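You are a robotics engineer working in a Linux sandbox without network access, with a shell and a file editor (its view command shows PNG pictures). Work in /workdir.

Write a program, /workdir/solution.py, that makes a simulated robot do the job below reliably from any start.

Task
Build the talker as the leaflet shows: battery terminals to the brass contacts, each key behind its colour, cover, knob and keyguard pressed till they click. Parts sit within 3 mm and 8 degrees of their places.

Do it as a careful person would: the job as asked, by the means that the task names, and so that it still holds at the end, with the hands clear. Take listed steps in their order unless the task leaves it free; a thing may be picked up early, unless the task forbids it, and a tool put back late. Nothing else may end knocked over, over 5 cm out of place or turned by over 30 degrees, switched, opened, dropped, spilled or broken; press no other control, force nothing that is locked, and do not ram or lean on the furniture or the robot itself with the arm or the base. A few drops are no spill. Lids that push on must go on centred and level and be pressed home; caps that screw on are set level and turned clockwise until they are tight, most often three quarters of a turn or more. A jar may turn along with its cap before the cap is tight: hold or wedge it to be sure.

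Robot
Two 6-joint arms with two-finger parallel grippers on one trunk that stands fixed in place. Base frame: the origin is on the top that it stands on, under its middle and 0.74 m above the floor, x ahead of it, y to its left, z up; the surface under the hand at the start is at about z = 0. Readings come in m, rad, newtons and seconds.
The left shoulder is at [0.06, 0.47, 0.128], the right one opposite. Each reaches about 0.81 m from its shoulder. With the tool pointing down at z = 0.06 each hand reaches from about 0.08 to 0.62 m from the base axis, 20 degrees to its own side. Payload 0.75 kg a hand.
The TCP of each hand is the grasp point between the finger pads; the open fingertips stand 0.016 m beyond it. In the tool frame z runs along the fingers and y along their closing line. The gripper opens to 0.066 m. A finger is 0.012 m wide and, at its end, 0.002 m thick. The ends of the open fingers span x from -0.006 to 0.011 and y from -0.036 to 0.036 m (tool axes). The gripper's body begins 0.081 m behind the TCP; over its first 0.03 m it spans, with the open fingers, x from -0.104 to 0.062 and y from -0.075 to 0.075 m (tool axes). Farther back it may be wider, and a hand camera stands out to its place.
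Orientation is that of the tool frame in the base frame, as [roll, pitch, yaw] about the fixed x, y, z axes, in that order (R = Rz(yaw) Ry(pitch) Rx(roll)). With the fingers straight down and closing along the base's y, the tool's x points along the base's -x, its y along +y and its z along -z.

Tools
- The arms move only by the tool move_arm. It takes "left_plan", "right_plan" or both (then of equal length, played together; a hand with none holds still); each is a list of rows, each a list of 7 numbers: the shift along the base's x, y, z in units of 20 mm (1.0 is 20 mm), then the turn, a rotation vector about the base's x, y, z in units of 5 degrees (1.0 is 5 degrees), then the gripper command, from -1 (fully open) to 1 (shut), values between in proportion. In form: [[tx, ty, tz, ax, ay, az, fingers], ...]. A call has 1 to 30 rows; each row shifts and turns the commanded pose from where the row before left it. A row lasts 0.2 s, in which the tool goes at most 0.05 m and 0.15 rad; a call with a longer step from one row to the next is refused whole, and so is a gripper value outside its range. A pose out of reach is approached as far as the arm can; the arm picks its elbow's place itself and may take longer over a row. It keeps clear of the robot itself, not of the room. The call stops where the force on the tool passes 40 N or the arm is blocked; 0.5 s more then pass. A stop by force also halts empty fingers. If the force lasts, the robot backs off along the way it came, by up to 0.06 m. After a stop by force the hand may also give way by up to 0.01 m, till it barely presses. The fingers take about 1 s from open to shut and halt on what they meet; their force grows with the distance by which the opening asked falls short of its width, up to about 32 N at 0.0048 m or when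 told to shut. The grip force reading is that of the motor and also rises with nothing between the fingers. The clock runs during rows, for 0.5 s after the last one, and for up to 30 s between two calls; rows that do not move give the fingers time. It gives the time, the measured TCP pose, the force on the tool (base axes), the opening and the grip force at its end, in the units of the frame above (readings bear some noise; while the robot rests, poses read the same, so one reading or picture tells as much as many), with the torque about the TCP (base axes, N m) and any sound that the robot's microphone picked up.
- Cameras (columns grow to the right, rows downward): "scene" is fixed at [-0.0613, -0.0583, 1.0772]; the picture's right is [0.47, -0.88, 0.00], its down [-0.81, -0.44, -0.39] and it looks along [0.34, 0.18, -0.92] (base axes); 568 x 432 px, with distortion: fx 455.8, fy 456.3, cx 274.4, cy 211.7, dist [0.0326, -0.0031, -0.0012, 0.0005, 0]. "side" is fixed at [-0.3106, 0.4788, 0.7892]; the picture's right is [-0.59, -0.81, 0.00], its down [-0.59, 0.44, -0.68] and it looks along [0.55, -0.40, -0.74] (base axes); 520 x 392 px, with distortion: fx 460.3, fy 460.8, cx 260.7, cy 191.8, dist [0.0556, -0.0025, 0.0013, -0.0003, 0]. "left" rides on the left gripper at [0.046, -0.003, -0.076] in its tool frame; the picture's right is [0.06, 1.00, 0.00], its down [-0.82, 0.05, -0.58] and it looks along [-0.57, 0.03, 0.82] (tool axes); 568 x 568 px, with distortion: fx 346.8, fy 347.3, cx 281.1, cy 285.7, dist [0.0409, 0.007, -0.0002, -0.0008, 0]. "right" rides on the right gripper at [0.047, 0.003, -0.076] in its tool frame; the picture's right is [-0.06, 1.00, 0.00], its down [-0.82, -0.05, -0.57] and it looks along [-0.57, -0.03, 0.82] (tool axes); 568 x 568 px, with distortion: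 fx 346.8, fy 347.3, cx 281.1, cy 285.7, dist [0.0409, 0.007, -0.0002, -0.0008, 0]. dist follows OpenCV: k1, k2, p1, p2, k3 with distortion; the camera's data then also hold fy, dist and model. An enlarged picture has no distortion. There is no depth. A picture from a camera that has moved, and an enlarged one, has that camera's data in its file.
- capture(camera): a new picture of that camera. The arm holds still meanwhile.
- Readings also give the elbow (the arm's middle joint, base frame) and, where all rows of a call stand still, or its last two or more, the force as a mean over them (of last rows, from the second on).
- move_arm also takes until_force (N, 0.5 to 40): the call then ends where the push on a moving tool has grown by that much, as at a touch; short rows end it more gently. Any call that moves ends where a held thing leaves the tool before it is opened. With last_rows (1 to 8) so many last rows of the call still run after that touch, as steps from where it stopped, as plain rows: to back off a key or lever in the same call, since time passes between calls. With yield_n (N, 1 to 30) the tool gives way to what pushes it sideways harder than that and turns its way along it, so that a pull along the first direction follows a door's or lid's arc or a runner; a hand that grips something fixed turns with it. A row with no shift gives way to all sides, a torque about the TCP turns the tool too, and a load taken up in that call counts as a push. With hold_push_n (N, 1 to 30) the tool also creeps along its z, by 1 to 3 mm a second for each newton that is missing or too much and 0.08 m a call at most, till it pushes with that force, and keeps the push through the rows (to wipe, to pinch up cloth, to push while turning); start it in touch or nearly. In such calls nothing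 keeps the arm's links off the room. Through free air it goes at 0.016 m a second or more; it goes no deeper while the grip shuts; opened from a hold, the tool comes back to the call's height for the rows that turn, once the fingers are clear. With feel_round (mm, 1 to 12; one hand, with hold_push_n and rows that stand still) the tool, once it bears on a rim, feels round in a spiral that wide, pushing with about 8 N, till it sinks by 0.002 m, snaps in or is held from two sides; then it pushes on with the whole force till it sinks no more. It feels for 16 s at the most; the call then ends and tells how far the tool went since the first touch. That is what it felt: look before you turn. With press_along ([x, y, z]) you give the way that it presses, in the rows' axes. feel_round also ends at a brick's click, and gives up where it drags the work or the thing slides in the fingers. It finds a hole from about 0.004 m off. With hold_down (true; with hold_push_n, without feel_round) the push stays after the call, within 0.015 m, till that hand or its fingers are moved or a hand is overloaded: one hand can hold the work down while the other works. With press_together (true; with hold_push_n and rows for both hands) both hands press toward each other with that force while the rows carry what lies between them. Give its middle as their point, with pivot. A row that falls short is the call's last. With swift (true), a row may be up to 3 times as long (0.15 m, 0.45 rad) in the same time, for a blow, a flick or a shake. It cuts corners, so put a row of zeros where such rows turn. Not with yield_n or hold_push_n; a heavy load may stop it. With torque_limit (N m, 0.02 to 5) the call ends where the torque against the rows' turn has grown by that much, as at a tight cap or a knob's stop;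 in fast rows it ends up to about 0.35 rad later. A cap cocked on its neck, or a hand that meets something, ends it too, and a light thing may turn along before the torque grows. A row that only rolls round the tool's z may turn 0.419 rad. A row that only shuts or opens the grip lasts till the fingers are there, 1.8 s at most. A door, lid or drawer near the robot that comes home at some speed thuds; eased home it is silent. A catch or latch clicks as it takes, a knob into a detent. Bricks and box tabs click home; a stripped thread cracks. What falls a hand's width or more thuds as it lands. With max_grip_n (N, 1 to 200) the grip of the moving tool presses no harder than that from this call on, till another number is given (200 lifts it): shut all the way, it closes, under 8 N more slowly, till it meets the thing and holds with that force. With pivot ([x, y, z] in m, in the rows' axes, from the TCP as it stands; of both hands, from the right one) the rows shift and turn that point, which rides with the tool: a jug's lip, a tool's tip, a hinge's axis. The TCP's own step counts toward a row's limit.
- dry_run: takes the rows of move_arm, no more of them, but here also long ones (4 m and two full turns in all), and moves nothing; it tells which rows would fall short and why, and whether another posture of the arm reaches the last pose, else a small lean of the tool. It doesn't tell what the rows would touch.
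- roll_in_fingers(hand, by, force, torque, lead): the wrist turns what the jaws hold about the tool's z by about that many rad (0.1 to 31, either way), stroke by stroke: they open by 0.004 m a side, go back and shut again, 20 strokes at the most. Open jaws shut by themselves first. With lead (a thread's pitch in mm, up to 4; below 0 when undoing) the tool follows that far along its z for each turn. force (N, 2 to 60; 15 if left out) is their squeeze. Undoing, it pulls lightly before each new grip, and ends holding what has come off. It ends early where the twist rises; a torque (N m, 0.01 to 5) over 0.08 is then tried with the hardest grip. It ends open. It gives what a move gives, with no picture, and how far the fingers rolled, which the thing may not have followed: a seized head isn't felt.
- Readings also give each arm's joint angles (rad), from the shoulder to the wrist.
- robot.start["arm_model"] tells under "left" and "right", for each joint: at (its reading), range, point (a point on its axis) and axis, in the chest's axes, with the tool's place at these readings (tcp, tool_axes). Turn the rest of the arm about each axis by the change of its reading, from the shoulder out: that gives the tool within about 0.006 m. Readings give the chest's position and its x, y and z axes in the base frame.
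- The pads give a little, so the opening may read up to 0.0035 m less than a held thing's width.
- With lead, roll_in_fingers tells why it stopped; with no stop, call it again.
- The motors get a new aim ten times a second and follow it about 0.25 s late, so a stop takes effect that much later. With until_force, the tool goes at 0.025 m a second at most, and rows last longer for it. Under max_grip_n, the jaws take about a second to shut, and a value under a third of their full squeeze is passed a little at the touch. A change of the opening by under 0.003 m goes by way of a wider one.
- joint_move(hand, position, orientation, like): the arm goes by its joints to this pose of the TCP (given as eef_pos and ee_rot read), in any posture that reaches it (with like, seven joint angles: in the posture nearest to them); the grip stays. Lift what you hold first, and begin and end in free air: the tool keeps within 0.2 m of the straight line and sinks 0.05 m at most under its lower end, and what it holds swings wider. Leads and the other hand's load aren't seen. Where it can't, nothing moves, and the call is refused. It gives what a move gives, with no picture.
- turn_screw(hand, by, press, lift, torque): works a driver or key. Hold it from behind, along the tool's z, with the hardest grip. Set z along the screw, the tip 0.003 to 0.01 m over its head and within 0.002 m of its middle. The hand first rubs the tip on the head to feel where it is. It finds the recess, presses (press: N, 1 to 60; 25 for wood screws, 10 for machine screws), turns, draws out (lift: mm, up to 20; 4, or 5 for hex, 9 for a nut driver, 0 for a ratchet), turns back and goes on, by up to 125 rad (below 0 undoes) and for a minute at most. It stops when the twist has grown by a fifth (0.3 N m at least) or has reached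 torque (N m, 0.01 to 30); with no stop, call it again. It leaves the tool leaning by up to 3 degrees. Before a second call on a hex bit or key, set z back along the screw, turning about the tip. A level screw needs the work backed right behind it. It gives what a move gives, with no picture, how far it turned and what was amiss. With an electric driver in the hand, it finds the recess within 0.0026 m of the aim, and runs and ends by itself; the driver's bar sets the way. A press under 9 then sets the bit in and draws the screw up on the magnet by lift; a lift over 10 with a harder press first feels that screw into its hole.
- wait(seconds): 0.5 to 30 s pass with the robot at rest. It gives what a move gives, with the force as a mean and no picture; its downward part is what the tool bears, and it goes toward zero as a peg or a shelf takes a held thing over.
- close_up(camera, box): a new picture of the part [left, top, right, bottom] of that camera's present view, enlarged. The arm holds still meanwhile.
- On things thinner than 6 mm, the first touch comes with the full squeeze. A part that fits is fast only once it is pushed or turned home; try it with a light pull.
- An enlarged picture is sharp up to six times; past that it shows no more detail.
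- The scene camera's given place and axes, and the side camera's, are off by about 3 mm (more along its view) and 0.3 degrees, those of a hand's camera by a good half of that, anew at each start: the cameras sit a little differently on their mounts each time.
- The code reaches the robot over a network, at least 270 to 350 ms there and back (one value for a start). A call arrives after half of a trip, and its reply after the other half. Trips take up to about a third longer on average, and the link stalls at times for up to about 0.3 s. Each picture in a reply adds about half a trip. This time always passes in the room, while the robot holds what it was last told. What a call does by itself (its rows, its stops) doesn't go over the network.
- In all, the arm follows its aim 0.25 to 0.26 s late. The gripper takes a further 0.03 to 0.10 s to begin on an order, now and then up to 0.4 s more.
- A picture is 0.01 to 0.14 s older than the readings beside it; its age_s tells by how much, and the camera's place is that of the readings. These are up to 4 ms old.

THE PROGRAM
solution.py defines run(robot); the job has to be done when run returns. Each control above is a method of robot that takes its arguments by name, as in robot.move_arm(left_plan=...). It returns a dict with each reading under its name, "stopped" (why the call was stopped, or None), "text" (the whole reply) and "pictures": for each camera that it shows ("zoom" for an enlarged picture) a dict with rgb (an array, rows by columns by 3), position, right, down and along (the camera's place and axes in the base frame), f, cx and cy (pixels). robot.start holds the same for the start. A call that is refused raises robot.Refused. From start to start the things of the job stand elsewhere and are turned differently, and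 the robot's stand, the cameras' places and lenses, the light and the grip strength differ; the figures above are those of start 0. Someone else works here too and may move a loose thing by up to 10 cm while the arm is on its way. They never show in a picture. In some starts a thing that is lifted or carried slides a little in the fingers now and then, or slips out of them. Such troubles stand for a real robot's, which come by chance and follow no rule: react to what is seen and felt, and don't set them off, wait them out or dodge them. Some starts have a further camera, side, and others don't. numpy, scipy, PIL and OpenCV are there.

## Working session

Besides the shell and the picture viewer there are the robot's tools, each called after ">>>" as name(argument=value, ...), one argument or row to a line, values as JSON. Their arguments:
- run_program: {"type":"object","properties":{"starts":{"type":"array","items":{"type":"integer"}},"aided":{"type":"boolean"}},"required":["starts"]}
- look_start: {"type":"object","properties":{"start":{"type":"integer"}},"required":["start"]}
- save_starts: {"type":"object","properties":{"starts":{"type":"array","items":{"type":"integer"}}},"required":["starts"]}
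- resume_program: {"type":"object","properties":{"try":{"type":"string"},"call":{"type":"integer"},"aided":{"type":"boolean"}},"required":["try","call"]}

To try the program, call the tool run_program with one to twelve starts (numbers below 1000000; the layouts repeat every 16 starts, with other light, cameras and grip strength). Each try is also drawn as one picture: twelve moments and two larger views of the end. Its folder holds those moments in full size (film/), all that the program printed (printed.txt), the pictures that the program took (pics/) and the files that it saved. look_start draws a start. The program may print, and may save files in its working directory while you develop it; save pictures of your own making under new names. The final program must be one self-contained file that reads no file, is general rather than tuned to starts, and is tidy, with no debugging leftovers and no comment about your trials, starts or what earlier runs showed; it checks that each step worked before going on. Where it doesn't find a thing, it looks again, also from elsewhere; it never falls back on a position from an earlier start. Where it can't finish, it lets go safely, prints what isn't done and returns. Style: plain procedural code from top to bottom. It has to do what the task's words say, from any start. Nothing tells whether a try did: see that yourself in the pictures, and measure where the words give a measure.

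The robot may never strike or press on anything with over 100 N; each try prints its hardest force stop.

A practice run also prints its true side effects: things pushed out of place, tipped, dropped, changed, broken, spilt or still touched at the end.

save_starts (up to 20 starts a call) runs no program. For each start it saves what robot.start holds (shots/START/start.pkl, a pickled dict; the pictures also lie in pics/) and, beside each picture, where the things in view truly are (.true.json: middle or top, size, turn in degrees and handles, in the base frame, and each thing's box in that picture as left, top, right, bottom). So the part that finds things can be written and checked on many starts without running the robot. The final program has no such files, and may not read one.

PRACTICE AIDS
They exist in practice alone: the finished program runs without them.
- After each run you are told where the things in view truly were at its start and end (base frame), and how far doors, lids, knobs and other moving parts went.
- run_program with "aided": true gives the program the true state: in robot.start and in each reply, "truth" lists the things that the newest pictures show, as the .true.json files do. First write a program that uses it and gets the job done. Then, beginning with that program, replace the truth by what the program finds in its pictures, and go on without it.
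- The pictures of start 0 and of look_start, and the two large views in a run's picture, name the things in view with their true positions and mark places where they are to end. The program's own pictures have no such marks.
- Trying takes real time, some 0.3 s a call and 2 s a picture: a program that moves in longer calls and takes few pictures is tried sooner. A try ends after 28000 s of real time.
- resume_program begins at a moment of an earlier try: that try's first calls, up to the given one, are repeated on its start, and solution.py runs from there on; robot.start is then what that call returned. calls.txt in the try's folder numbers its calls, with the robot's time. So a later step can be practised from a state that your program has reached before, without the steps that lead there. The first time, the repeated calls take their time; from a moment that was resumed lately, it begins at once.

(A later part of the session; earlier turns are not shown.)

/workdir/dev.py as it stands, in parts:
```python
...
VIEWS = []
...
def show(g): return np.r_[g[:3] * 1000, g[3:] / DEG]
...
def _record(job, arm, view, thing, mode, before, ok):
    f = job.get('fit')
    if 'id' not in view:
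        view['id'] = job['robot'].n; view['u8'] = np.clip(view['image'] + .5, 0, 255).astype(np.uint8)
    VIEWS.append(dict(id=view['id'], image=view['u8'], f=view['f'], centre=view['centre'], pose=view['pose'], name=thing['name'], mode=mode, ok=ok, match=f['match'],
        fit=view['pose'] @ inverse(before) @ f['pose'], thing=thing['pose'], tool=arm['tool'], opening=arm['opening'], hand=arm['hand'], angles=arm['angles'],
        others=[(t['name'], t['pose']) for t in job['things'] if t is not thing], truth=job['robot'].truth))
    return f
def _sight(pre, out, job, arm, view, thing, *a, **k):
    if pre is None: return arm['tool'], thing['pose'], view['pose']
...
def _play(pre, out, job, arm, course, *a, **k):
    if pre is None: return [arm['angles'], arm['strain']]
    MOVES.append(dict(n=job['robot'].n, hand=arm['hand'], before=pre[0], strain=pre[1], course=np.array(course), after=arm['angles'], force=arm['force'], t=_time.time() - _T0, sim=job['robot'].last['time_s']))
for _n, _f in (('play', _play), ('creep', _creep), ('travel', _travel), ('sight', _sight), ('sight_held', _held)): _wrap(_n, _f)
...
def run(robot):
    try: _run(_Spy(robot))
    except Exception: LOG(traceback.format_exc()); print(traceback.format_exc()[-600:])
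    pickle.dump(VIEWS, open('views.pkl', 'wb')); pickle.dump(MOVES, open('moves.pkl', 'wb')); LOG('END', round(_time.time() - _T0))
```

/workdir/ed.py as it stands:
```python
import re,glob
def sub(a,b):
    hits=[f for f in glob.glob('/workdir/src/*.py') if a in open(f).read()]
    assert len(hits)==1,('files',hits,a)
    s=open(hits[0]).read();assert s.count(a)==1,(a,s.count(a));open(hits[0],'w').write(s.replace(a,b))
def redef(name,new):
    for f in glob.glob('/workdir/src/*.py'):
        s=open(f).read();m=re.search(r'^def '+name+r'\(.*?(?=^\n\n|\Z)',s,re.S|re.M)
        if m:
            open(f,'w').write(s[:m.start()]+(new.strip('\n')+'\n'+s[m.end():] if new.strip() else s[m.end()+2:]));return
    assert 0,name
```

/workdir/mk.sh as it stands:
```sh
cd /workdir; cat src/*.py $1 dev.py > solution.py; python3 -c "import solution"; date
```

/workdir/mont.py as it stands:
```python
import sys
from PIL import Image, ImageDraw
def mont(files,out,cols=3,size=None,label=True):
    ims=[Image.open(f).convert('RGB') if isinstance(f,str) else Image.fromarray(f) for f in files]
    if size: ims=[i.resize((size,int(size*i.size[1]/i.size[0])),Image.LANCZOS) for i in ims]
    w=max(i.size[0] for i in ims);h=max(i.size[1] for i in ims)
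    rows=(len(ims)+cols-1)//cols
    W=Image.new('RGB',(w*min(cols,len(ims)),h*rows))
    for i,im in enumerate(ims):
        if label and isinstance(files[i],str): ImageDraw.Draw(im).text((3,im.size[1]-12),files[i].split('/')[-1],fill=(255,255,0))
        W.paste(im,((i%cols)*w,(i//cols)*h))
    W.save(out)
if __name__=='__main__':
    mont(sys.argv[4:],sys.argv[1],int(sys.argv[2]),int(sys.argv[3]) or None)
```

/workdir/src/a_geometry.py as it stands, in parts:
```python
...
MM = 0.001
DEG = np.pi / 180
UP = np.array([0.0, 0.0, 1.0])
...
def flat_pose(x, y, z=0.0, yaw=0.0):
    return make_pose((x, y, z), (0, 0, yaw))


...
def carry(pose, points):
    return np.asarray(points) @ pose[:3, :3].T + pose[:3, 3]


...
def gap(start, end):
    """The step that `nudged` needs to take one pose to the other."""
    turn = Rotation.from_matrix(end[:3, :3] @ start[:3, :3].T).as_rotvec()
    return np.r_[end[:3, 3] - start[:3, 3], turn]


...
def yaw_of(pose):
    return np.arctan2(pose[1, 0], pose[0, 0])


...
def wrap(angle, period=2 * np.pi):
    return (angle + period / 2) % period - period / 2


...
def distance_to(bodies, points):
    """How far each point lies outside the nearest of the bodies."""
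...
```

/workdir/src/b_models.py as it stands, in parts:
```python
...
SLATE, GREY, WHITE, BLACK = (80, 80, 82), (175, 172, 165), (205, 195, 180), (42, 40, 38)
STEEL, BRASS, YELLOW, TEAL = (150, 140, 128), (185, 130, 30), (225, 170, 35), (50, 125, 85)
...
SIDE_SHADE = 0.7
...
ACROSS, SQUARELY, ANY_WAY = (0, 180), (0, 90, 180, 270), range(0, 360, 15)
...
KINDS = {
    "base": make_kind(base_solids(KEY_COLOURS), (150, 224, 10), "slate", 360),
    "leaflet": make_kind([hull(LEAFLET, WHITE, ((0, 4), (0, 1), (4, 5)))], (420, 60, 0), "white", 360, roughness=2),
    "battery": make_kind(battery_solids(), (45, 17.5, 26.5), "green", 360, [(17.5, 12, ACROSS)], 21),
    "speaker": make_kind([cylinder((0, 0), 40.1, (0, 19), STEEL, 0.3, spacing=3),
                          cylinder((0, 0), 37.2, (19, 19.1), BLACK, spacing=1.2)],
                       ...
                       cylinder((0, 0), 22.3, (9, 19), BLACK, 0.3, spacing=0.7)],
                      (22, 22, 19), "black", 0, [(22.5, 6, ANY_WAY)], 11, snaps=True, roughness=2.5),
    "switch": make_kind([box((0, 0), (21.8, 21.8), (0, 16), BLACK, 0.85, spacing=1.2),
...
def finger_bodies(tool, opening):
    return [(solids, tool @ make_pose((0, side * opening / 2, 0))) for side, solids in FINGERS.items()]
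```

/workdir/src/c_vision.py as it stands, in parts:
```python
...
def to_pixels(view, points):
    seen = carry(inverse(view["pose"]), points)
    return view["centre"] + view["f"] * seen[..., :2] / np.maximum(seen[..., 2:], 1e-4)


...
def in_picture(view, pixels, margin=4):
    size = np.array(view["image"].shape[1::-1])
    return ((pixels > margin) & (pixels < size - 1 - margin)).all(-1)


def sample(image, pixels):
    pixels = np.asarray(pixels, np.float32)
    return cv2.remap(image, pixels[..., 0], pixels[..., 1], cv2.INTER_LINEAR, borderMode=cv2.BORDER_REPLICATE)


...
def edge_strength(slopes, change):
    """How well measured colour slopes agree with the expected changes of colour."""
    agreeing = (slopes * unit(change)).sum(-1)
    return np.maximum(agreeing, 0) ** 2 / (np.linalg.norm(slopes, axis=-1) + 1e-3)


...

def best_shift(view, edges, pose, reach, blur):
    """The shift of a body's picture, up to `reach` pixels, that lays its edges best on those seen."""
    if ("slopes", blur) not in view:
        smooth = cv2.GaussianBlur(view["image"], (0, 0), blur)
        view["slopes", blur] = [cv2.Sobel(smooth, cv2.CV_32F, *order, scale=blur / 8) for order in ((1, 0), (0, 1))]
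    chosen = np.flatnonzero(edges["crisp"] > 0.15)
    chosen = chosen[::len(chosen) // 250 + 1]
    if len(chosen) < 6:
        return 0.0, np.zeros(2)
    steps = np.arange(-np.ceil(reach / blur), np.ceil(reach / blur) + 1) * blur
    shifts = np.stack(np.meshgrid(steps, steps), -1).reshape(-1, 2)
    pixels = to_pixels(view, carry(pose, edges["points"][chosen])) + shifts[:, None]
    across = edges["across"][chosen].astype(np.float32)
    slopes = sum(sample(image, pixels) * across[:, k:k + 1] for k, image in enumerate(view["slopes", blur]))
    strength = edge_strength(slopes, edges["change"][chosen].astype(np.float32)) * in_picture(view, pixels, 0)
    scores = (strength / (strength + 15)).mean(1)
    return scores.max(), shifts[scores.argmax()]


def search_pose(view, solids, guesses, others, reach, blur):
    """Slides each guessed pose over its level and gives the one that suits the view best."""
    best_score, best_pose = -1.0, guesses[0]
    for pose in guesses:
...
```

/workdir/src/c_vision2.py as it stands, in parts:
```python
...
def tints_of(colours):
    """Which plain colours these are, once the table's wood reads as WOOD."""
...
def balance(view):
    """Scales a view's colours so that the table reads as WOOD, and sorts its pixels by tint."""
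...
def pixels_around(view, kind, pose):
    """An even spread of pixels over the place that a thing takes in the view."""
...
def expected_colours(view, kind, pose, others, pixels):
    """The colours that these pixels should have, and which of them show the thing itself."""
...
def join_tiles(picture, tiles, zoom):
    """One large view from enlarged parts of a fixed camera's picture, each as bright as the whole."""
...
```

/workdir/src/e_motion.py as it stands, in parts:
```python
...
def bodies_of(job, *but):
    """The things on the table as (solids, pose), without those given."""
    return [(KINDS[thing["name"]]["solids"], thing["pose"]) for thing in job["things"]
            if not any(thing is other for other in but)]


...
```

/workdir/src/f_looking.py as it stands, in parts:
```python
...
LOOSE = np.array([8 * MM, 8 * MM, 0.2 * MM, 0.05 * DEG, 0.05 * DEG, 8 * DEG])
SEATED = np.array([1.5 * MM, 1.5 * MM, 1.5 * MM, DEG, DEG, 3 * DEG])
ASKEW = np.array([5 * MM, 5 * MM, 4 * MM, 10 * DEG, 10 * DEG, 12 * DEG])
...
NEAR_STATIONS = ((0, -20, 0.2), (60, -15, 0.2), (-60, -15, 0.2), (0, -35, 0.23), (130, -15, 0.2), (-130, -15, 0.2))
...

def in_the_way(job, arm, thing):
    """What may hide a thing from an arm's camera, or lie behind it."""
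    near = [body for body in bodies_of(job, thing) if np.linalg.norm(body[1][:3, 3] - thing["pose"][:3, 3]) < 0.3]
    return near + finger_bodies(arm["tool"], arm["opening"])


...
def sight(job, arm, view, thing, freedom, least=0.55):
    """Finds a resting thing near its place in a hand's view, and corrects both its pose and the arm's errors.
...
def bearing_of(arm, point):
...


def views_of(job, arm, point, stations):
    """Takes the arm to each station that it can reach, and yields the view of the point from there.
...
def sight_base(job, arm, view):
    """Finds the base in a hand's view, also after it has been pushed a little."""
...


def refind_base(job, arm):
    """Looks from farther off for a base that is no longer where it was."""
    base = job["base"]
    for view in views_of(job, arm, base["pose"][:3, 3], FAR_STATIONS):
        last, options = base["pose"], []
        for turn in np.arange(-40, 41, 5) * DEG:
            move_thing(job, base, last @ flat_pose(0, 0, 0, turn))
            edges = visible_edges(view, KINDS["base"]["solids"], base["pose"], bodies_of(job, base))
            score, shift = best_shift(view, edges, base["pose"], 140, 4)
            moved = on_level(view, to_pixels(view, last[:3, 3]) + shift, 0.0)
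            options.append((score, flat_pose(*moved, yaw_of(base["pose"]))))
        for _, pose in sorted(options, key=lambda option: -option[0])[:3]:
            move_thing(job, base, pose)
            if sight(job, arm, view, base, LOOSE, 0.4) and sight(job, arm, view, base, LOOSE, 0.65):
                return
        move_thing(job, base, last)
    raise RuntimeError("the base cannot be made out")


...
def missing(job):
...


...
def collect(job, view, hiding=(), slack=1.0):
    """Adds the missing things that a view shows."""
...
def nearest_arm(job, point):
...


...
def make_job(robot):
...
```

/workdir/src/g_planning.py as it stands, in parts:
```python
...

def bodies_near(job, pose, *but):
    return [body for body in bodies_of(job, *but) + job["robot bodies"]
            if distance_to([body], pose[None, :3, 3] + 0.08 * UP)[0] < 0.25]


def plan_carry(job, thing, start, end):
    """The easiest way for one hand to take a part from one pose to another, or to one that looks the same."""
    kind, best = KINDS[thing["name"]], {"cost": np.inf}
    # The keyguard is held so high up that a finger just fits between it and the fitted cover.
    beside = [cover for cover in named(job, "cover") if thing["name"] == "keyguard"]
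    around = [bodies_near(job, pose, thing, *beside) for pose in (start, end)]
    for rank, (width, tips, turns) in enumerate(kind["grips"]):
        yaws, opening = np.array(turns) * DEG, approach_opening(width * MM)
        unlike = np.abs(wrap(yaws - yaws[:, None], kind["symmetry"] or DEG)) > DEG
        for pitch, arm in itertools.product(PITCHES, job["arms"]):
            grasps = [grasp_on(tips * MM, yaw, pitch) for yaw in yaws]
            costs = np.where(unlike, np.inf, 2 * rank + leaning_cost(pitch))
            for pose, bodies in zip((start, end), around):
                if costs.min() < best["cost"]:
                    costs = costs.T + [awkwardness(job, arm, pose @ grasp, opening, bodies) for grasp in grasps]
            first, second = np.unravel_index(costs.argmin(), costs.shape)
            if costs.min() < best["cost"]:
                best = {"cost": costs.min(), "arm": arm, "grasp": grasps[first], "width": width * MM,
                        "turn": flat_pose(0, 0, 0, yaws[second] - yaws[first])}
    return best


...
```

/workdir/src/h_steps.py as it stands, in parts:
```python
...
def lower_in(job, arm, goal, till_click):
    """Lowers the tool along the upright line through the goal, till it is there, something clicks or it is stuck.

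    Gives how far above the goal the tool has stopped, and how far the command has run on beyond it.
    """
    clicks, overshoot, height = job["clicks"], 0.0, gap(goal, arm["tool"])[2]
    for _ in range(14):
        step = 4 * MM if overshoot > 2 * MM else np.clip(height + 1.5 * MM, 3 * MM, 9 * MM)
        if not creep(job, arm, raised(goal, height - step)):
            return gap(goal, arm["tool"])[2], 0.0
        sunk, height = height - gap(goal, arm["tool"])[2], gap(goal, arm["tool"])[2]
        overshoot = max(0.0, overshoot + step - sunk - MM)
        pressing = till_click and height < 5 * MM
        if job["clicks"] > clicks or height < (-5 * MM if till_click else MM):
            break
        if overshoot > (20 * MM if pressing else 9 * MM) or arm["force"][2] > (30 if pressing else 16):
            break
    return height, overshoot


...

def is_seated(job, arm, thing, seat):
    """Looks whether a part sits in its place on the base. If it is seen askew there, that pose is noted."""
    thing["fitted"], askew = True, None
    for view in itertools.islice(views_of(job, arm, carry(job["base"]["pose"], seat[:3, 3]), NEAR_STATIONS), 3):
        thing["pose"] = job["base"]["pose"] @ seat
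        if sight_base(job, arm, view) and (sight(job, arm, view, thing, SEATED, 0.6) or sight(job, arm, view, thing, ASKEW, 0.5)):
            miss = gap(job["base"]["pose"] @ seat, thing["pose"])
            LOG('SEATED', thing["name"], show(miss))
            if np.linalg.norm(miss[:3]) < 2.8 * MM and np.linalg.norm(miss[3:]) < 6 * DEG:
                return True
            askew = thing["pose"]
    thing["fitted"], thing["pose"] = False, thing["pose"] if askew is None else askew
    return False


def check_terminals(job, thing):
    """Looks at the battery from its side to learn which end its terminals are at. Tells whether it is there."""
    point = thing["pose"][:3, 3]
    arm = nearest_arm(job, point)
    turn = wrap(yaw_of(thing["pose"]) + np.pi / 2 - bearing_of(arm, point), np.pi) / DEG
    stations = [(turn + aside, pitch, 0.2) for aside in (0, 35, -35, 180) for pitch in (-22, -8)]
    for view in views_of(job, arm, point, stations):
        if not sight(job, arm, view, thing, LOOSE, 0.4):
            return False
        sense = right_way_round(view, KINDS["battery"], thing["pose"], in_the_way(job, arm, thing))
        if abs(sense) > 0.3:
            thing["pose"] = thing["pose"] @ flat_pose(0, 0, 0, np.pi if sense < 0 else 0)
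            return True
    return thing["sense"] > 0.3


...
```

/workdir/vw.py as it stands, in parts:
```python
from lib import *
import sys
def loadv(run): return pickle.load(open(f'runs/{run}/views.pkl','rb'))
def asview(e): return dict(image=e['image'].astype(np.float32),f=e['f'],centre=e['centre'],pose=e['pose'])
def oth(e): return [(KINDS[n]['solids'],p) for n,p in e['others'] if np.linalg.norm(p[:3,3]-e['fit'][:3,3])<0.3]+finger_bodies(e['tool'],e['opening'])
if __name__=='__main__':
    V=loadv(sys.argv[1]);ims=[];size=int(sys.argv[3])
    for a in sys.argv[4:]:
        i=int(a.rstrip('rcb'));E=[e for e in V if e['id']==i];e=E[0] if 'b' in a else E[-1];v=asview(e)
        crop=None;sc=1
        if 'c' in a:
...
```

```bash
cd /workdir && python3 - <<'EOF'
from ed import *
redef('check_terminals','''
def check_terminals(job, thing):
    """Looks at the battery from its side to learn which end its terminals are at. Tells whether it could."""
    pose, point = thing["pose"], thing["pose"][:3, 3]
    arm = nearest_arm(job, point)
    turn = wrap(yaw_of(pose) + np.pi / 2 - bearing_of(arm, point), np.pi) / DEG
    stations = [(turn + aside, pitch, 0.2) for pitch in (-22, -8, 40) for aside in (0, 35, -35, 180)]
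    for view in itertools.islice(views_of(job, arm, point, stations), 2):
        for yaw in (0, np.pi):
            thing["pose"] = pose @ flat_pose(0, 0, 0, yaw)
            if sight(job, arm, view, thing, LOOSE, 0.4) and shows_band(job, arm, view, thing):
                return True
    return False
''')
sub('''def is_seated(''','''def shows_band(job, arm, view, thing):
    """Tells whether the battery's white band, which is next to its terminals, is seen where its pose says."""
    balance(view)
    pixels = pixels_around(view, KINDS["battery"], thing["pose"])
    colours = expected_colours(view, KINDS["battery"], thing["pose"], in_the_way(job, arm, thing), pixels)[0]
    tints, band = tints_of(sample(view["colours"], pixels[None])[0]), colours[:, 0] == SIDE_SHADE * WHITE[0]
    LOG('BAND', band.sum(), (tints["white"] | tints["slate"])[band].mean().round(2))
    return band.sum() > 25 and (tints["white"] | tints["slate"])[band].mean() > 0.5


def is_seated(''')
redef('is_seated','''
def is_seated(job, arm, thing, seat):
    """Looks whether a part sits in its place on the base. If it is seen askew there, that pose is noted."""
    thing["fitted"], askew = True, None
    for view in itertools.islice(views_of(job, arm, carry(job["base"]["pose"], seat[:3, 3]), NEAR_STATIONS), 3):
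        thing["pose"] = job["base"]["pose"] @ seat
        if not sight_base(job, arm, view):
            refind_base(job, arm)
        elif sight(job, arm, view, thing, SEATED, 0.5) or sight(job, arm, view, thing, ASKEW, 0.5):
            miss = gap(job["base"]["pose"] @ seat, thing["pose"])
            LOG('SEATED', thing["name"], show(miss))
            in_place = np.linalg.norm(miss[:3]) < 2.8 * MM and np.linalg.norm(miss[3:]) < 6 * DEG
            if in_place and (thing["name"] != "battery" or shows_band(job, arm, view, thing)):
                return True
            askew = thing["pose"]
    thing["fitted"], thing["pose"] = False, thing["pose"] if askew is None else askew
    return False
''')
redef('in_the_way','''
def bodies_near(job, pose, *but):
    return [body for body in bodies_of(job, *but) + job["robot bodies"]
            if distance_to([body], pose[None, :3, 3] + 0.08 * UP)[0] < 0.25]


def in_the_way(job, arm, thing):
    """What may hide a thing from an arm's camera, or lie behind it."""
    return bodies_near(job, thing["pose"], thing) + finger_bodies(arm["tool"], arm["opening"])
''')
s=open('src/g_planning.py').read()
a=s.index('def bodies_near');b=s.index('def plan_carry');open('src/g_planning.py','w').write(s[:a]+s[b:])
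sub('[(17.5, 12, ACROSS)]','[(17.5, 12, ACROSS), (17.5, 19, ACROSS)]')
sub('[(22.5, 6, ANY_WAY)]','[(22.5, 6, ANY_WAY), (22.5, 12, ANY_WAY)]')
sub('''        if overshoot > (20 * MM if pressing else 9 * MM) or arm["force"][2] > (30 if pressing else 16):
            break''','''        push = arm["force"][2] + overshoot / (2 * MM)
        if overshoot > 20 * MM or push > (36 if pressing else 15):
            break''')
s=open('dev.py').read()
s=s.replace("force=arm['force'], t=","force=arm['force'], torque=job['robot'].last[arm['hand']+'_ft_torque'], held=arm['held'] and arm['held']['name'], t=")
open('dev.py','w').write(s)
EOF
cat > t11.py <<'EOF'
from vw import *
LOG=print
import lib; lib.LOG=print
st=pickle.load(open('shots/0/start.pkl','rb'))
class R: start=st
for run in glob.glob('runs/016_*'):
    for e in loadv(run[5:]):
        if e['name']=='battery' and e['mode']=='rest':
            job=make_job(R);job['things']=[dict(name=n,pose=p) for n,p in e['others']]
            print(run[-7:],e['id'],end=' ');shows_band(job,dict(tool=e['tool'],opening=e['opening']),asview(e),dict(name='battery',pose=e['fit']))
EOF
python3 t11.py 2>/dev/null| tr '\n' '|' | sed 's/BAND//g'; bash mk.sh
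```

```text
_start2 35  585 0.98|_start2 37  14 0.14|_start2 40  0 nan|_start2 64  146 1.0|start13 34  571 0.02|start13 36  0 nan|start13 39  0 nan|start13 62  190 0.45|start13 62  116 0.66|start13 64  607 0.43|start13 64  516 0.51|start13 67  187 0.57|start14 34  567 1.0|start14 36  0 nan|start14 38  0 nan|start14 61  134 1.0|_start5 35  574 0.62|_start5 37  0 nan|_start5 39  0 nan|_start5 62  161 1.0|start11 36  587 0.1|start11 38  0 nan|start11 40  0 nan|start11 68  118 1.0|_start0 35  591 1.0|_start0 37  0 nan|_start0 40  0 nan|_start0 59  189 1.0|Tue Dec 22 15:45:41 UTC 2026
```

```bash
cd /workdir && python3 vw.py 016_start5 1 400 35c; cp pics/m.png pics/m1.png; python3 vw.py 016_start11 2 400 36c 68c; python3 -c "
from PIL import Image
a=Image.open('pics/m1.png');b=Image.open('pics/m.png');c=Image.new('RGB',(a.width+b.width,a.height));c.paste(a,(0,0));c.paste(b,(a.width,0));c.save('pics/m2.png')"
```

```text
(no output)
```

View /workdir/pics/m2.png

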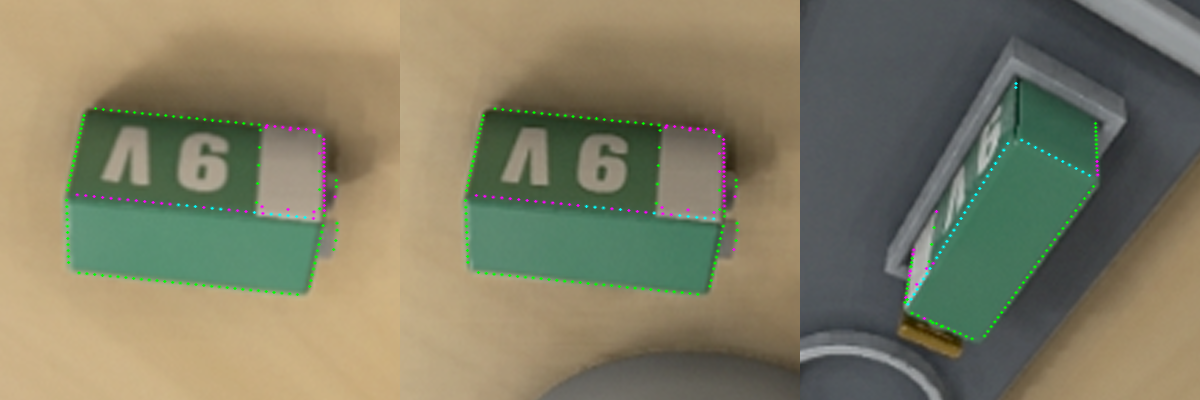

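```bash
cd /workdir && python3 - <<'EOF'
from ed import *
redef('shows_band','''
def shows_band(job, arm, view, thing):
    """Tells whether the pale band next to the battery's terminals is seen under that end of its green top."""
    balance(view)
    pixels = pixels_around(view, KINDS["battery"], thing["pose"])
    colours = expected_colours(view, KINDS["battery"], thing["pose"], in_the_way(job, arm, thing), pixels)[0]
    green = tints_of(sample(view["colours"], pixels[None])[0])["green"]
    top, band = green[colours[:, 0] == TEAL[0]], green[colours[:, 0] == SIDE_SHADE * WHITE[0]]
    LOG('BAND', len(band), top.mean().round(2), band.mean().round(2))
    return min(len(top), len(band)) > 25 and top.mean() > 0.88 and band.mean() < 0.25
''')
EOF
python3 t11.py 2>/dev/null| grep -v nan | tr '\n' '|' | sed 's/BAND//g'; bash mk.sh
```

```text
_start2 35  585 0.93 0.0|_start2 37  14 0.99 1.0|_start2 64  146 0.99 0.01|start13 34  571 0.73 0.06|start13 62  190 0.94 0.56|start13 62  116 0.99 0.58|start13 64  607 0.94 0.56|start13 64  516 0.71 0.56|start13 67  187 0.99 0.53|start14 34  567 0.94 0.0|start14 61  134 0.99 0.0|_start5 35  574 0.93 0.0|_start5 62  161 0.99 0.01|start11 36  587 0.94 0.0|start11 68  118 1.0 0.02|_start0 35  591 0.94 0.01|_start0 59  189 0.99 0.03|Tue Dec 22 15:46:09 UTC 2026
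```

```bash
cd /workdir && sed -i 's/top.mean() > 0.88/top.mean() > 0.84/' src/h_steps.py && bash mk.sh
```

```text
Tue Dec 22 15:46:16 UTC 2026
```

>>> run_program(
  starts=[11,13,3,4,6,7,8,9,10,12,15,17],
  aided=true,
)

```text
start 11: the simulator could not run this start; take another

start 13: the simulator could not run this start; take another

start 3: the simulator could not run this start; take another

start 4: the simulator could not run this start; take another

start 6: the simulator could not run this start; take another

start 7: the program did not end by itself; ended at 18 s after 13 calls; force stops 0; side effects: none; picture: runs/017_start7/film.png
truly, at the start (base frame, m): block battery middle [0.118, 0.119, 0.013], turned -104.0 degrees; small speaker middle [0.517, 0.33, 0.01], turned -179.0 degrees; key switch middle [0.263, -0.135, 0.013], turned -40.0 degrees; blue key middle [0.179, -0.251, 0.013], turned -118.0 degrees; key switch middle [0.171, 0.104, 0.013], turned 128.0 degrees; green key middle [0.28, -0.365, 0.013], turned -95.0 degrees; key switch middle [0.433, 0.052, 0.013], turned -164.0 degrees; red key middle [0.196, -0.166, 0.013], turned 90.0 degrees; speaker cover middle [0.413, 0.321, 0.017], turned -88.0 degrees; volume knob middle [0.19, 0.302, 0.01], turned -82.0 degrees; keyguard middle [0.378, -0.287, 0.014], turned -77.0 degrees; talker base middle [0.317, 0.02, 0.028], turned -90.0 degrees; leaflet middle [0.579, 0.014, 0.133], turned -86.0 degrees
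truly, at the end (base frame, m): block battery middle [0.118, 0.119, 0.013], turned -104.0 degrees; small speaker middle [0.517, 0.33, 0.01], turned -179.0 degrees; key switch middle [0.263, -0.135, 0.013], turned -40.0 degrees; blue key middle [0.179, -0.251, 0.013], turned -118.0 degrees; key switch middle [0.171, 0.104, 0.013], turned 128.0 degrees; green key middle [0.28, -0.365, 0.013], turned -95.0 degrees; key switch middle [0.433, 0.052, 0.013], turned -164.0 degrees; red key middle [0.196, -0.166, 0.013], turned 90.0 degrees; speaker cover middle [0.413, 0.321, 0.017], turned -88.0 degrees; volume knob middle [0.19, 0.302, 0.01], turned -82.0 degrees; keyguard middle [0.378, -0.287, 0.014], turned -77.0 degrees

start 8: the simulator could not run this start; take another

start 9: the simulator could not run this start; take another

start 10: the simulator could not run this start; take another

start 12: the simulator could not run this start; take another

start 15: the simulator could not run this start; take another

start 17: the simulator could not run this start; take another
```

```bash
cd /workdir; ls -d runs/017*; cat runs/017_start7/printed.txt | tail -5; cat runs/017_start7/log.txt | tail -3; tail -3 runs/017_start7/calls.txt; free -m; df -h /workdir /tmp | cat; du -sh runs
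```

```text
runs/017_start10
runs/017_start11
runs/017_start12
runs/017_start13
runs/017_start15
runs/017_start17
runs/017_start3
runs/017_start4
runs/017_start6
runs/017_start7
runs/017_start8
runs/017_start9
 travel 1 left [299.8 489.9 277.9] miss [ 1.3 -2.0 -5.6  1.0  0.1 -0.1] q [-0.1 -0.4  1.8  0.0  1.8 -0.1] t 3
 travel 3 right [ 299.8 -490.1  277.9] miss [ 0.5  0.7 -6.3 -0.9  0.0  0.1] q [-0.1 -0.4  1.8  0.0  1.8 -0.1] t 8
11 16.3 s close_up
12 16.8 s close_up
13 17.3 s close_up
               total        used        free      shared  buff/cache   available
Mem:            3984         289        3768          13         101        3695
Swap:              0           0           0
Filesystem      Size  Used Avail Use% Mounted on
/dev/vda        252G  3.1G   79G   4% /
/dev/vda        252G  3.1G   79G   4% /
1.7G	runs
```

```bash
cd /workdir && for d in runs/017*; do echo $d $(ls $d | tr '\n' ' ') $(tail -1 $d/log.txt 2>/dev/null | cut -c1-30) $(stat -c %y $d/log.txt 2>/dev/null| cut -c12-19); done; dmesg 2>/dev/null | tail -5; cat > t12.py <<'EOF'
from lib import *
import resource
r=lambda:resource.getrusage(resource.RUSAGE_SELF).ru_maxrss//1024
print('import',r())
o,tr=pickle.load(open(glob.glob(f'runs/0[01][09]_start7/log.pkl')[0],'rb'));st=pickle.load(open(f'shots/7/start.pkl','rb'))
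print('load',r())
class R: start=st
job=make_job(R);t=time.time()
v=join_tiles(st['pictures']['scene'],o['scene'],3);print('join',r(),time.time()-t)
collect(job,v);print('collect',r(),time.time()-t,missing(job))
EOF
python3 t12.py
```

```text
runs/017_start10 log.txt pics printed.txt solution.py travel 3 left [300.1 489.9 27 15:46:49
runs/017_start11 log.txt pics printed.txt solution.py travel 3 right [ 300.1 -490.0 15:47:31
runs/017_start12 log.txt pics printed.txt solution.py travel 4 right [ 300.0 -490.0 15:46:53
runs/017_start13 log.txt pics printed.txt solution.py travel 3 right [ 300.0 -489.9 15:47:12
runs/017_start15 log.txt pics printed.txt solution.py travel 4 right [ 299.9 -490.0 15:47:30
runs/017_start17 log.txt pics printed.txt solution.py travel 3 right [ 299.9 -490.0 15:47:27
runs/017_start3 log.txt pics printed.txt solution.py travel 4 right [ 300.0 -489.9 15:46:54
runs/017_start4 log.txt pics printed.txt solution.py travel 3 left [300.0 490.0 27 15:47:06
runs/017_start6 log.txt pics printed.txt solution.py travel 3 right [ 299.9 -490.1 15:47:12
runs/017_start7 calls.txt film film.png log.txt pics printed.txt solution.py travel 3 right [ 299.8 -490.1 15:46:52
runs/017_start8 log.txt pics printed.txt solution.py travel 3 left [300.0 490.0 27 15:47:05
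runs/017_start9 log.txt pics printed.txt solution.py travel 4 right [ 300.1 -490.1 15:47:26
import 83
load 93
join 185 1.2308223247528076
collect 611 19.954392910003662 ['battery']
```

```bash
cd /workdir && python3 - <<'EOF'
from ed import *
redef('best_shift','''
def best_shift(view, edges, pose, reach, blur):
    """The shift of a body's picture, up to `reach` pixels, that lays its edges best on those seen."""
    chosen = np.flatnonzero(edges["crisp"] > 0.15)
    chosen = chosen[::len(chosen) // 250 + 1]
    if len(chosen) < 6:
        return 0.0, np.zeros(2)
    pixels = to_pixels(view, carry(pose, edges["points"][chosen]))
    low = np.maximum(pixels.min(0) - reach - 3 * blur, 0).astype(int)
    high = (pixels.max(0) + reach + 3 * blur).astype(int)
    smooth = cv2.GaussianBlur(view["image"][low[1]:high[1], low[0]:high[0]], (0, 0), blur)
    across, change = edges["across"][chosen].astype(np.float32), edges["change"][chosen].astype(np.float32)
    images = [cv2.Sobel(smooth, cv2.CV_32F, *order, scale=blur / 8) for order in ((1, 0), (0, 1))]
    steps, scores = np.arange(-np.ceil(reach / blur), np.ceil(reach / blur) + 1) * blur, []
    shifts = np.stack(np.meshgrid(steps, steps), -1)
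    for row in shifts:
        shifted = pixels + row[:, None]
        slopes = sum(sample(image, shifted - low) * across[:, k:k + 1] for k, image in enumerate(images))
        strength = edge_strength(slopes, change) * in_picture(view, shifted, 0)
        scores.append((strength / (strength + 15)).mean(1))
    return np.max(scores), shifts.reshape(-1, 2)[np.argmax(scores)]
''')
s=open('dev.py').read()
s=s.replace("    return f\ndef _sight","    with open('views.pkl', 'ab') as out: pickle.dump(VIEWS[-1], out)\n    del VIEWS[:-1]\n    return f\ndef _sight").replace("pickle.dump(VIEWS, open('views.pkl', 'wb')); ","")
s=s.replace("LOG('END', round(_time.time() - _T0))","import resource; LOG('END', round(_time.time() - _T0), resource.getrusage(resource.RUSAGE_SELF).ru_maxrss // 1024, 'MB', round(_time.process_time()))")
open('dev.py','w').write(s)
s=open('vw.py').read()
s=s.replace("def loadv(run): return pickle.load(open(f'runs/{run}/views.pkl','rb'))","""def loadv(run):
    f=open(f'runs/{run}/views.pkl','rb');V=[]
    while True:
        try: e=pickle.load(f)
        except EOFError: return V
        V+=e if isinstance(e,list) else [e]""")
open('vw.py','w').write(s)
EOF
python3 t12.py; rm -rf runs/017_* ; rm -f runs/01[12]_*/views.pkl; bash mk.sh
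```

```text
import 84
load 93
join 185 1.1402783393859863
collect 323 17.326507806777954 ['battery']
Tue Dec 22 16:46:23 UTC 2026
```

>>> run_program(
  starts=[11,13,3,4,6,7],
  aided=true,
)

```text
start 11: the program ran to its end; ended at 843 s after 365 calls; force stops 0; side effects: none; picture: runs/018_start11/film.png
truly, at the start (base frame, m): block battery middle [0.065, 0.081, 0.013], turned -55.0 degrees; small speaker middle [0.219, 0.192, 0.01], turned -120.0 degrees; key switch middle [0.113, 0.203, 0.013], turned 142.0 degrees; blue key middle [0.13, -0.25, 0.013], turned -95.0 degrees; key switch middle [0.333, -0.066, 0.013], turned 85.0 degrees; green key middle [0.122, -0.319, 0.013], turned -11.0 degrees; key switch middle [0.227, 0.287, 0.013], turned -87.0 degrees; red key middle [0.076, -0.177, 0.013], turned -122.0 degrees; speaker cover middle [0.319, 0.296, 0.017], turned -99.0 degrees; volume knob middle [0.164, 0.305, 0.01], turned 145.0 degrees; keyguard middle [0.301, -0.253, 0.014], turned 108.0 degrees; leaflet middle [0.499, 0.022, 0.133], turned -87.0 degrees; talker base middle [0.217, 0.02, 0.028], turned -90.0 degrees
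truly, at the end (base frame, m): block battery middle [0.259, 0.077, 0.023], turned -90.0 degrees; small speaker middle [0.259, 0.001, 0.02], turned -136.0 degrees; key switch middle [0.192, 0.019, 0.023], turned 180.0 degrees; blue key middle [0.192, 0.087, 0.041], turned 69.0 degrees; key switch middle [0.192, -0.049, 0.023], turned 90.0 degrees; green key middle [0.192, 0.019, 0.041], turned 65.0 degrees; key switch middle [0.192, 0.087, 0.023], turned -90.0 degrees; red key middle [0.192, -0.049, 0.041], turned -167.0 degrees; speaker cover middle [0.259, 0.019, 0.027], turned -90.0 degrees; volume knob middle [0.259, -0.055, 0.054], turned -21.0 degrees; keyguard middle [0.193, 0.019, 0.024], turned 90.0 degrees
The talker is built.

start 13: the program ran to its end; ended at 758 s after 332 calls; force stops 0; side effects: none; picture: runs/018_start13/film.png
truly, at the start (base frame, m): block battery middle [0.294, 0.121, 0.013], turned -139.0 degrees; small speaker middle [0.221, 0.432, 0.01], turned -75.0 degrees; key switch middle [0.422, 0.102, 0.013], turned -113.0 degrees; blue key middle [0.138, -0.317, 0.013], turned -178.0 degrees; key switch middle [0.406, 0.051, 0.013], turned -168.0 degrees; green key middle [0.222, -0.309, 0.013], turned -95.0 degrees; key switch middle [0.039, 0.292, 0.013], turned 167.0 degrees; red key middle [0.136, -0.155, 0.013], turned -83.0 degrees; speaker cover middle [0.408, 0.288, 0.017], turned 31.0 degrees; volume knob middle [0.072, 0.23, 0.01], turned 162.0 degrees; keyguard middle [0.31, -0.303, 0.014], turned -93.0 degrees; talker base middle [0.267, -0.03, 0.028], turned -90.0 degrees; leaflet middle [0.554, -0.042, 0.133], turned -90.0 degrees
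truly, at the end (base frame, m): block battery middle [0.308, 0.03, 0.023], turned -90.0 degrees; small speaker middle [0.308, -0.046, 0.02], turned 74.0 degrees; key switch middle [0.242, -0.028, 0.023], turned 0.0 degrees; blue key middle [0.242, 0.04, 0.041], turned -44.0 degrees; key switch middle [0.242, -0.096, 0.023], turned -180.0 degrees; green key middle [0.242, -0.028, 0.041], turned -94.0 degrees; key switch middle [0.242, 0.04, 0.023], turned -180.0 degrees; red key middle [0.242, -0.096, 0.041], turned -113.0 degrees; speaker cover middle [0.308, -0.028, 0.027], turned -90.0 degrees; volume knob middle [0.308, -0.102, 0.054], turned 11.0 degrees; keyguard middle [0.242, -0.028, 0.024], turned -90.0 degrees
The talker is built.

start 3: the program ran to its end; ended at 787 s after 343 calls; force stops 0; side effects: none; picture: runs/018_start3/film.png
truly, at the start (base frame, m): block battery middle [0.14, 0.18, 0.013], turned -99.0 degrees; small speaker middle [0.138, 0.064, 0.01], turned -37.0 degrees; key switch middle [0.248, 0.278, 0.013], turned -62.0 degrees; blue key middle [0.144, -0.218, 0.013], turned -59.0 degrees; key switch middle [0.265, 0.209, 0.013], turned -18.0 degrees; green key middle [0.204, -0.336, 0.013], turned -69.0 degrees; key switch middle [0.194, 0.128, 0.013], turned -104.0 degrees; red key middle [0.284, -0.183, 0.013], turned -157.0 degrees; speaker cover middle [0.397, 0.326, 0.017], turned -96.0 degrees; volume knob middle [0.29, 0.336, 0.01], turned 135.0 degrees; keyguard middle [0.385, -0.263, 0.014], turned -95.0 degrees; talker base middle [0.317, 0.02, 0.028], turned -90.0 degrees; leaflet middle [0.587, -0.043, 0.133], turned -95.0 degrees
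truly, at the end (base frame, m): block battery middle [0.358, 0.08, 0.023], turned -89.0 degrees; small speaker middle [0.358, 0.004, 0.02], turned -20.0 degrees; key switch middle [0.292, 0.089, 0.023], turned -90.0 degrees; blue key middle [0.292, 0.09, 0.041], turned -179.0 degrees; key switch middle [0.292, 0.021, 0.023], turned -90.0 degrees; green key middle [0.292, 0.021, 0.041], turned 81.0 degrees; key switch middle [0.292, -0.047, 0.023], turned -90.0 degrees; red key middle [0.292, -0.047, 0.041], turned -172.0 degrees; speaker cover middle [0.358, 0.022, 0.027], turned -90.0 degrees; volume knob middle [0.359, -0.052, 0.054], turned -90.0 degrees; keyguard middle [0.292, 0.021, 0.024], turned -90.0 degrees
The talker is built.

start 4: the program ran to its end; ended at 783 s after 352 calls; force stops 0; side effects: none; picture: runs/018_start4/film.png
truly, at the start (base frame, m): block battery middle [0.261, 0.178, 0.013], turned -49.0 degrees; small speaker middle [0.483, 0.142, 0.01], turned -154.0 degrees; key switch middle [0.059, 0.258, 0.013], turned -66.0 degrees; blue key middle [0.334, -0.354, 0.013], turned -77.0 degrees; key switch middle [0.359, 0.379, 0.013], turned -122.0 degrees; green key middle [0.358, -0.48, 0.013], turned -140.0 degrees; key switch middle [0.094, 0.013, 0.013], turned 103.0 degrees; red key middle [0.269, -0.223, 0.013], turned -91.0 degrees; speaker cover middle [0.37, 0.218, 0.017], turned -96.0 degrees; volume knob middle [0.113, 0.272, 0.01], turned -64.0 degrees; keyguard middle [0.45, -0.301, 0.014], turned -80.0 degrees; talker base middle [0.317, -0.03, 0.028], turned -90.0 degrees
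truly, at the end (base frame, m): block battery middle [0.357, 0.03, 0.023], turned -90.0 degrees; small speaker middle [0.357, -0.046, 0.02], turned -169.0 degrees; key switch middle [0.291, -0.029, 0.023], turned 90.0 degrees; blue key middle [0.29, 0.039, 0.041], turned -46.0 degrees; key switch middle [0.291, 0.039, 0.023], turned -180.0 degrees; green key middle [0.291, -0.029, 0.041], turned -95.0 degrees; key switch middle [0.291, -0.097, 0.023], turned -180.0 degrees; red key middle [0.292, -0.097, 0.041], turned -89.0 degrees; speaker cover middle [0.357, -0.028, 0.027], turned -90.0 degrees; volume knob middle [0.357, -0.102, 0.054], turned 87.0 degrees; keyguard middle [0.291, -0.029, 0.024], turned -90.0 degrees
The talker is built.

start 6: the program ran to its end; ended at 813 s after 367 calls; force stops 0; side effects: none; picture: runs/018_start6/film.png
truly, at the start (base frame, m): block battery middle [0.215, 0.15, 0.013], turned -87.0 degrees; small speaker middle [0.217, 0.451, 0.01], turned -35.0 degrees; key switch middle [0.459, 0.195, 0.013], turned 180.0 degrees; blue key middle [0.172, -0.229, 0.013], turned -65.0 degrees; key switch middle [0.459, 0.109, 0.013], turned -170.0 degrees; green key middle [0.207, -0.397, 0.013], turned 80.0 degrees; key switch middle [0.278, 0.202, 0.013], turned 69.0 degrees; red key middle [0.153, -0.089, 0.013], turned -125.0 degrees; speaker cover middle [0.378, 0.27, 0.017], turned -86.0 degrees; volume knob middle [0.338, 0.443, 0.01], turned -55.0 degrees; keyguard middle [0.392, -0.265, 0.014], turned -83.0 degrees; talker base middle [0.317, 0.02, 0.028], turned -90.0 degrees; leaflet middle [0.606, 0.043, 0.133], turned -91.0 degrees
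truly, at the end (base frame, m): block battery middle [0.358, 0.078, 0.023], turned -90.0 degrees; small speaker middle [0.358, 0.002, 0.02], turned 70.0 degrees; key switch middle [0.293, 0.019, 0.023], turned -180.0 degrees; blue key middle [0.292, 0.087, 0.041], turned -145.0 degrees; key switch middle [0.293, -0.049, 0.023], turned 180.0 degrees; green key middle [0.293, 0.019, 0.041], turned -100.0 degrees; key switch middle [0.292, 0.088, 0.023], turned 0.0 degrees; red key middle [0.293, -0.049, 0.041], turned -160.0 degrees; speaker cover middle [0.359, 0.02, 0.027], turned -90.0 degrees; volume knob middle [0.359, -0.054, 0.054], turned 50.0 degrees; keyguard middle [0.293, 0.02, 0.024], turned -90.0 degrees
The talker is built.

start 7: the program ran to its end; ended at 994 s after 454 calls; force stops 1, the hardest at 45 N; side effects: none; picture: runs/018_start7/film.png
truly, at the start (base frame, m): block battery middle [0.118, 0.119, 0.013], turned -104.0 degrees; small speaker middle [0.517, 0.33, 0.01], turned -179.0 degrees; key switch middle [0.263, -0.135, 0.013], turned -40.0 degrees; blue key middle [0.179, -0.251, 0.013], turned -118.0 degrees; key switch middle [0.171, 0.104, 0.013], turned 128.0 degrees; green key middle [0.28, -0.365, 0.013], turned -95.0 degrees; key switch middle [0.433, 0.052, 0.013], turned -164.0 degrees; red key middle [0.196, -0.166, 0.013], turned 90.0 degrees; speaker cover middle [0.413, 0.321, 0.017], turned -88.0 degrees; volume knob middle [0.19, 0.302, 0.01], turned -82.0 degrees; keyguard middle [0.378, -0.287, 0.014], turned -77.0 degrees; talker base middle [0.317, 0.02, 0.028], turned -90.0 degrees; leaflet middle [0.579, 0.014, 0.133], turned -86.0 degrees
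truly, at the end (base frame, m): block battery middle [0.358, 0.079, 0.023], turned -90.0 degrees; small speaker middle [0.358, 0.003, 0.02], turned 136.0 degrees; key switch middle [0.293, -0.048, 0.023], turned 0.0 degrees; blue key middle [0.292, 0.088, 0.041], turned 33.0 degrees; key switch middle [0.292, 0.089, 0.023], turned 90.0 degrees; green key middle [0.292, 0.02, 0.041], turned -5.0 degrees; key switch middle [0.292, 0.02, 0.023], turned -180.0 degrees; red key middle [0.293, -0.048, 0.041], turned 75.0 degrees; speaker cover middle [0.359, 0.021, 0.027], turned -90.0 degrees; volume knob middle [0.359, -0.053, 0.054], turned 113.0 degrees; keyguard middle [0.293, 0.02, 0.024], turned -90.0 degrees
Trying again, as the switch does not go in.
The talker is built.
```

```bash
cd /workdir && cat > sm.py <<'EOF'
import sys,glob,re
for d in sorted(glob.glob(f'/workdir/runs/{sys.argv[1]}_start{sys.argv[2] if len(sys.argv)>2 else "*"}')):
    print('==',d.split('/')[-1]);blocks=[[]]
    for l in open(d+'/log.txt'):
        l=re.sub(r' +',' ',l.strip()).replace('[ ','[').replace('-0.0','0')
        if re.match(r'creep|travel|sight.* True|held.* True',l) or 'base False m 0.00 n 0' in l: continue
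        l=re.sub(r"tool \[.*|move_arm None |\(the readings.*| False$|array",'',l);l=re.sub(r"\['heard: (.*)'\]",r'\1',l);l=re.sub(r'^SET [a-z ]*','SET ',l);l=re.sub(r'^SEATED [a-z ]*','OK',l);l=re.sub(r'(\.\d\d)\d{6,}',r'\1',l)
        if l.startswith('PLAN'): blocks.append([])
        blocks[-1].append(l[:120])
    quiet=[]
    for b in blocks:
        c=[l for l in b if not re.match(r"!! \d+ snap$|BAND|END|labels \['blue', 'green', 'red'\] \[\]",l)]
        kinds=''.join(l[0] for l in c)
        if kinds in('','PSO') or (kinds=='PSOP' and 'keyguard' in c[0]): quiet.append(c[0].split()[1][:3] if c else '')
        elif re.fullmatch('PSS+OP?',kinds): quiet.append(c[0].split()[1][:3]+'('+','.join(l.split()[1] for l in c if l[0]=='S')+')'+'P'*(kinds[-1]=='P'))
        else: print(' | '.join(b)[:900])
    print('  plain:',' '.join(quiet),'|',blocks[-1][-1])
EOF
python3 sm.py 018
```

```text
== 018_start11
  plain:  bat(20.6,21.7,20.7,0.7) spe cov kno swi(4.9,0.2) swi swi blu gre red key | END 989 317 MB 70
== 018_start13
  plain:  bat spe cov kno swi swi swi blu gre red key | END 885 317 MB 66
== 018_start3
  plain:  bat spe cov kno swi swi swi blu gre red key | END 925 317 MB 67
== 018_start4
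PLAN keyguard 0.22 right 0 58.0 | !! 336 snap | SET -1.9 0.0 1 | !! 338 pop | OK[-0.4 -0.9 0.3 -0.1 0.1 0] | !! 348 snap | PRESS keyguard [0.3 0.9] [4.0 4.9 12.8] 3 | END 923 317 MB 65
  plain:  bat spe cov kno swi swi(3.9,0.2) swi blu gre red | END 923 317 MB 65
== 018_start6
  plain:  bat spe cov kno swi swi swi blu gre red key(9.9,11.6,-0.2)P | END 933 317 MB 66
== 018_start7
labels ['blue', 'green', 'red'] ['battery'] | BAND 738 0.89 0.02
PLAN battery 0.64 left 0 17.5 | held 68 battery False m 0.44 n 29 [11.2 2.9 0.3 0.1 9.2 1.2] open 16.6 | SET -0.7 0.0 0 | OK[-0.6 0.8 -0.5 -0.2 -0.2 0.0] | BAND 176 0.99 0.05
PLAN switch 2.43 left 10 9.00 | SET 8.7 7.6 0 | SET 12.6 7.8 0 | held 226 switch False m 0.46 n 32 [2.7 -0.9 -4.1 0.0 2.0 0] open 7.9 | !! 228 move_arm stopped in row 4 (left hand): the force on the tool passed its limit at 45 N  | SET 13.1 0.0 0 | held 230 switch False m 0.50 n 38 [7.5 -0.1 -1.8 0.0 6.5 0.4] open 7.9 | SET 12.9 8.0 0 | SET 9.8 7.8 0 | SET 11.1 7.8 0 | TROUBLE the switch does not go in
  plain: spe cov kno swi swi swi blu gre red key | END 1116 317 MB 81
```

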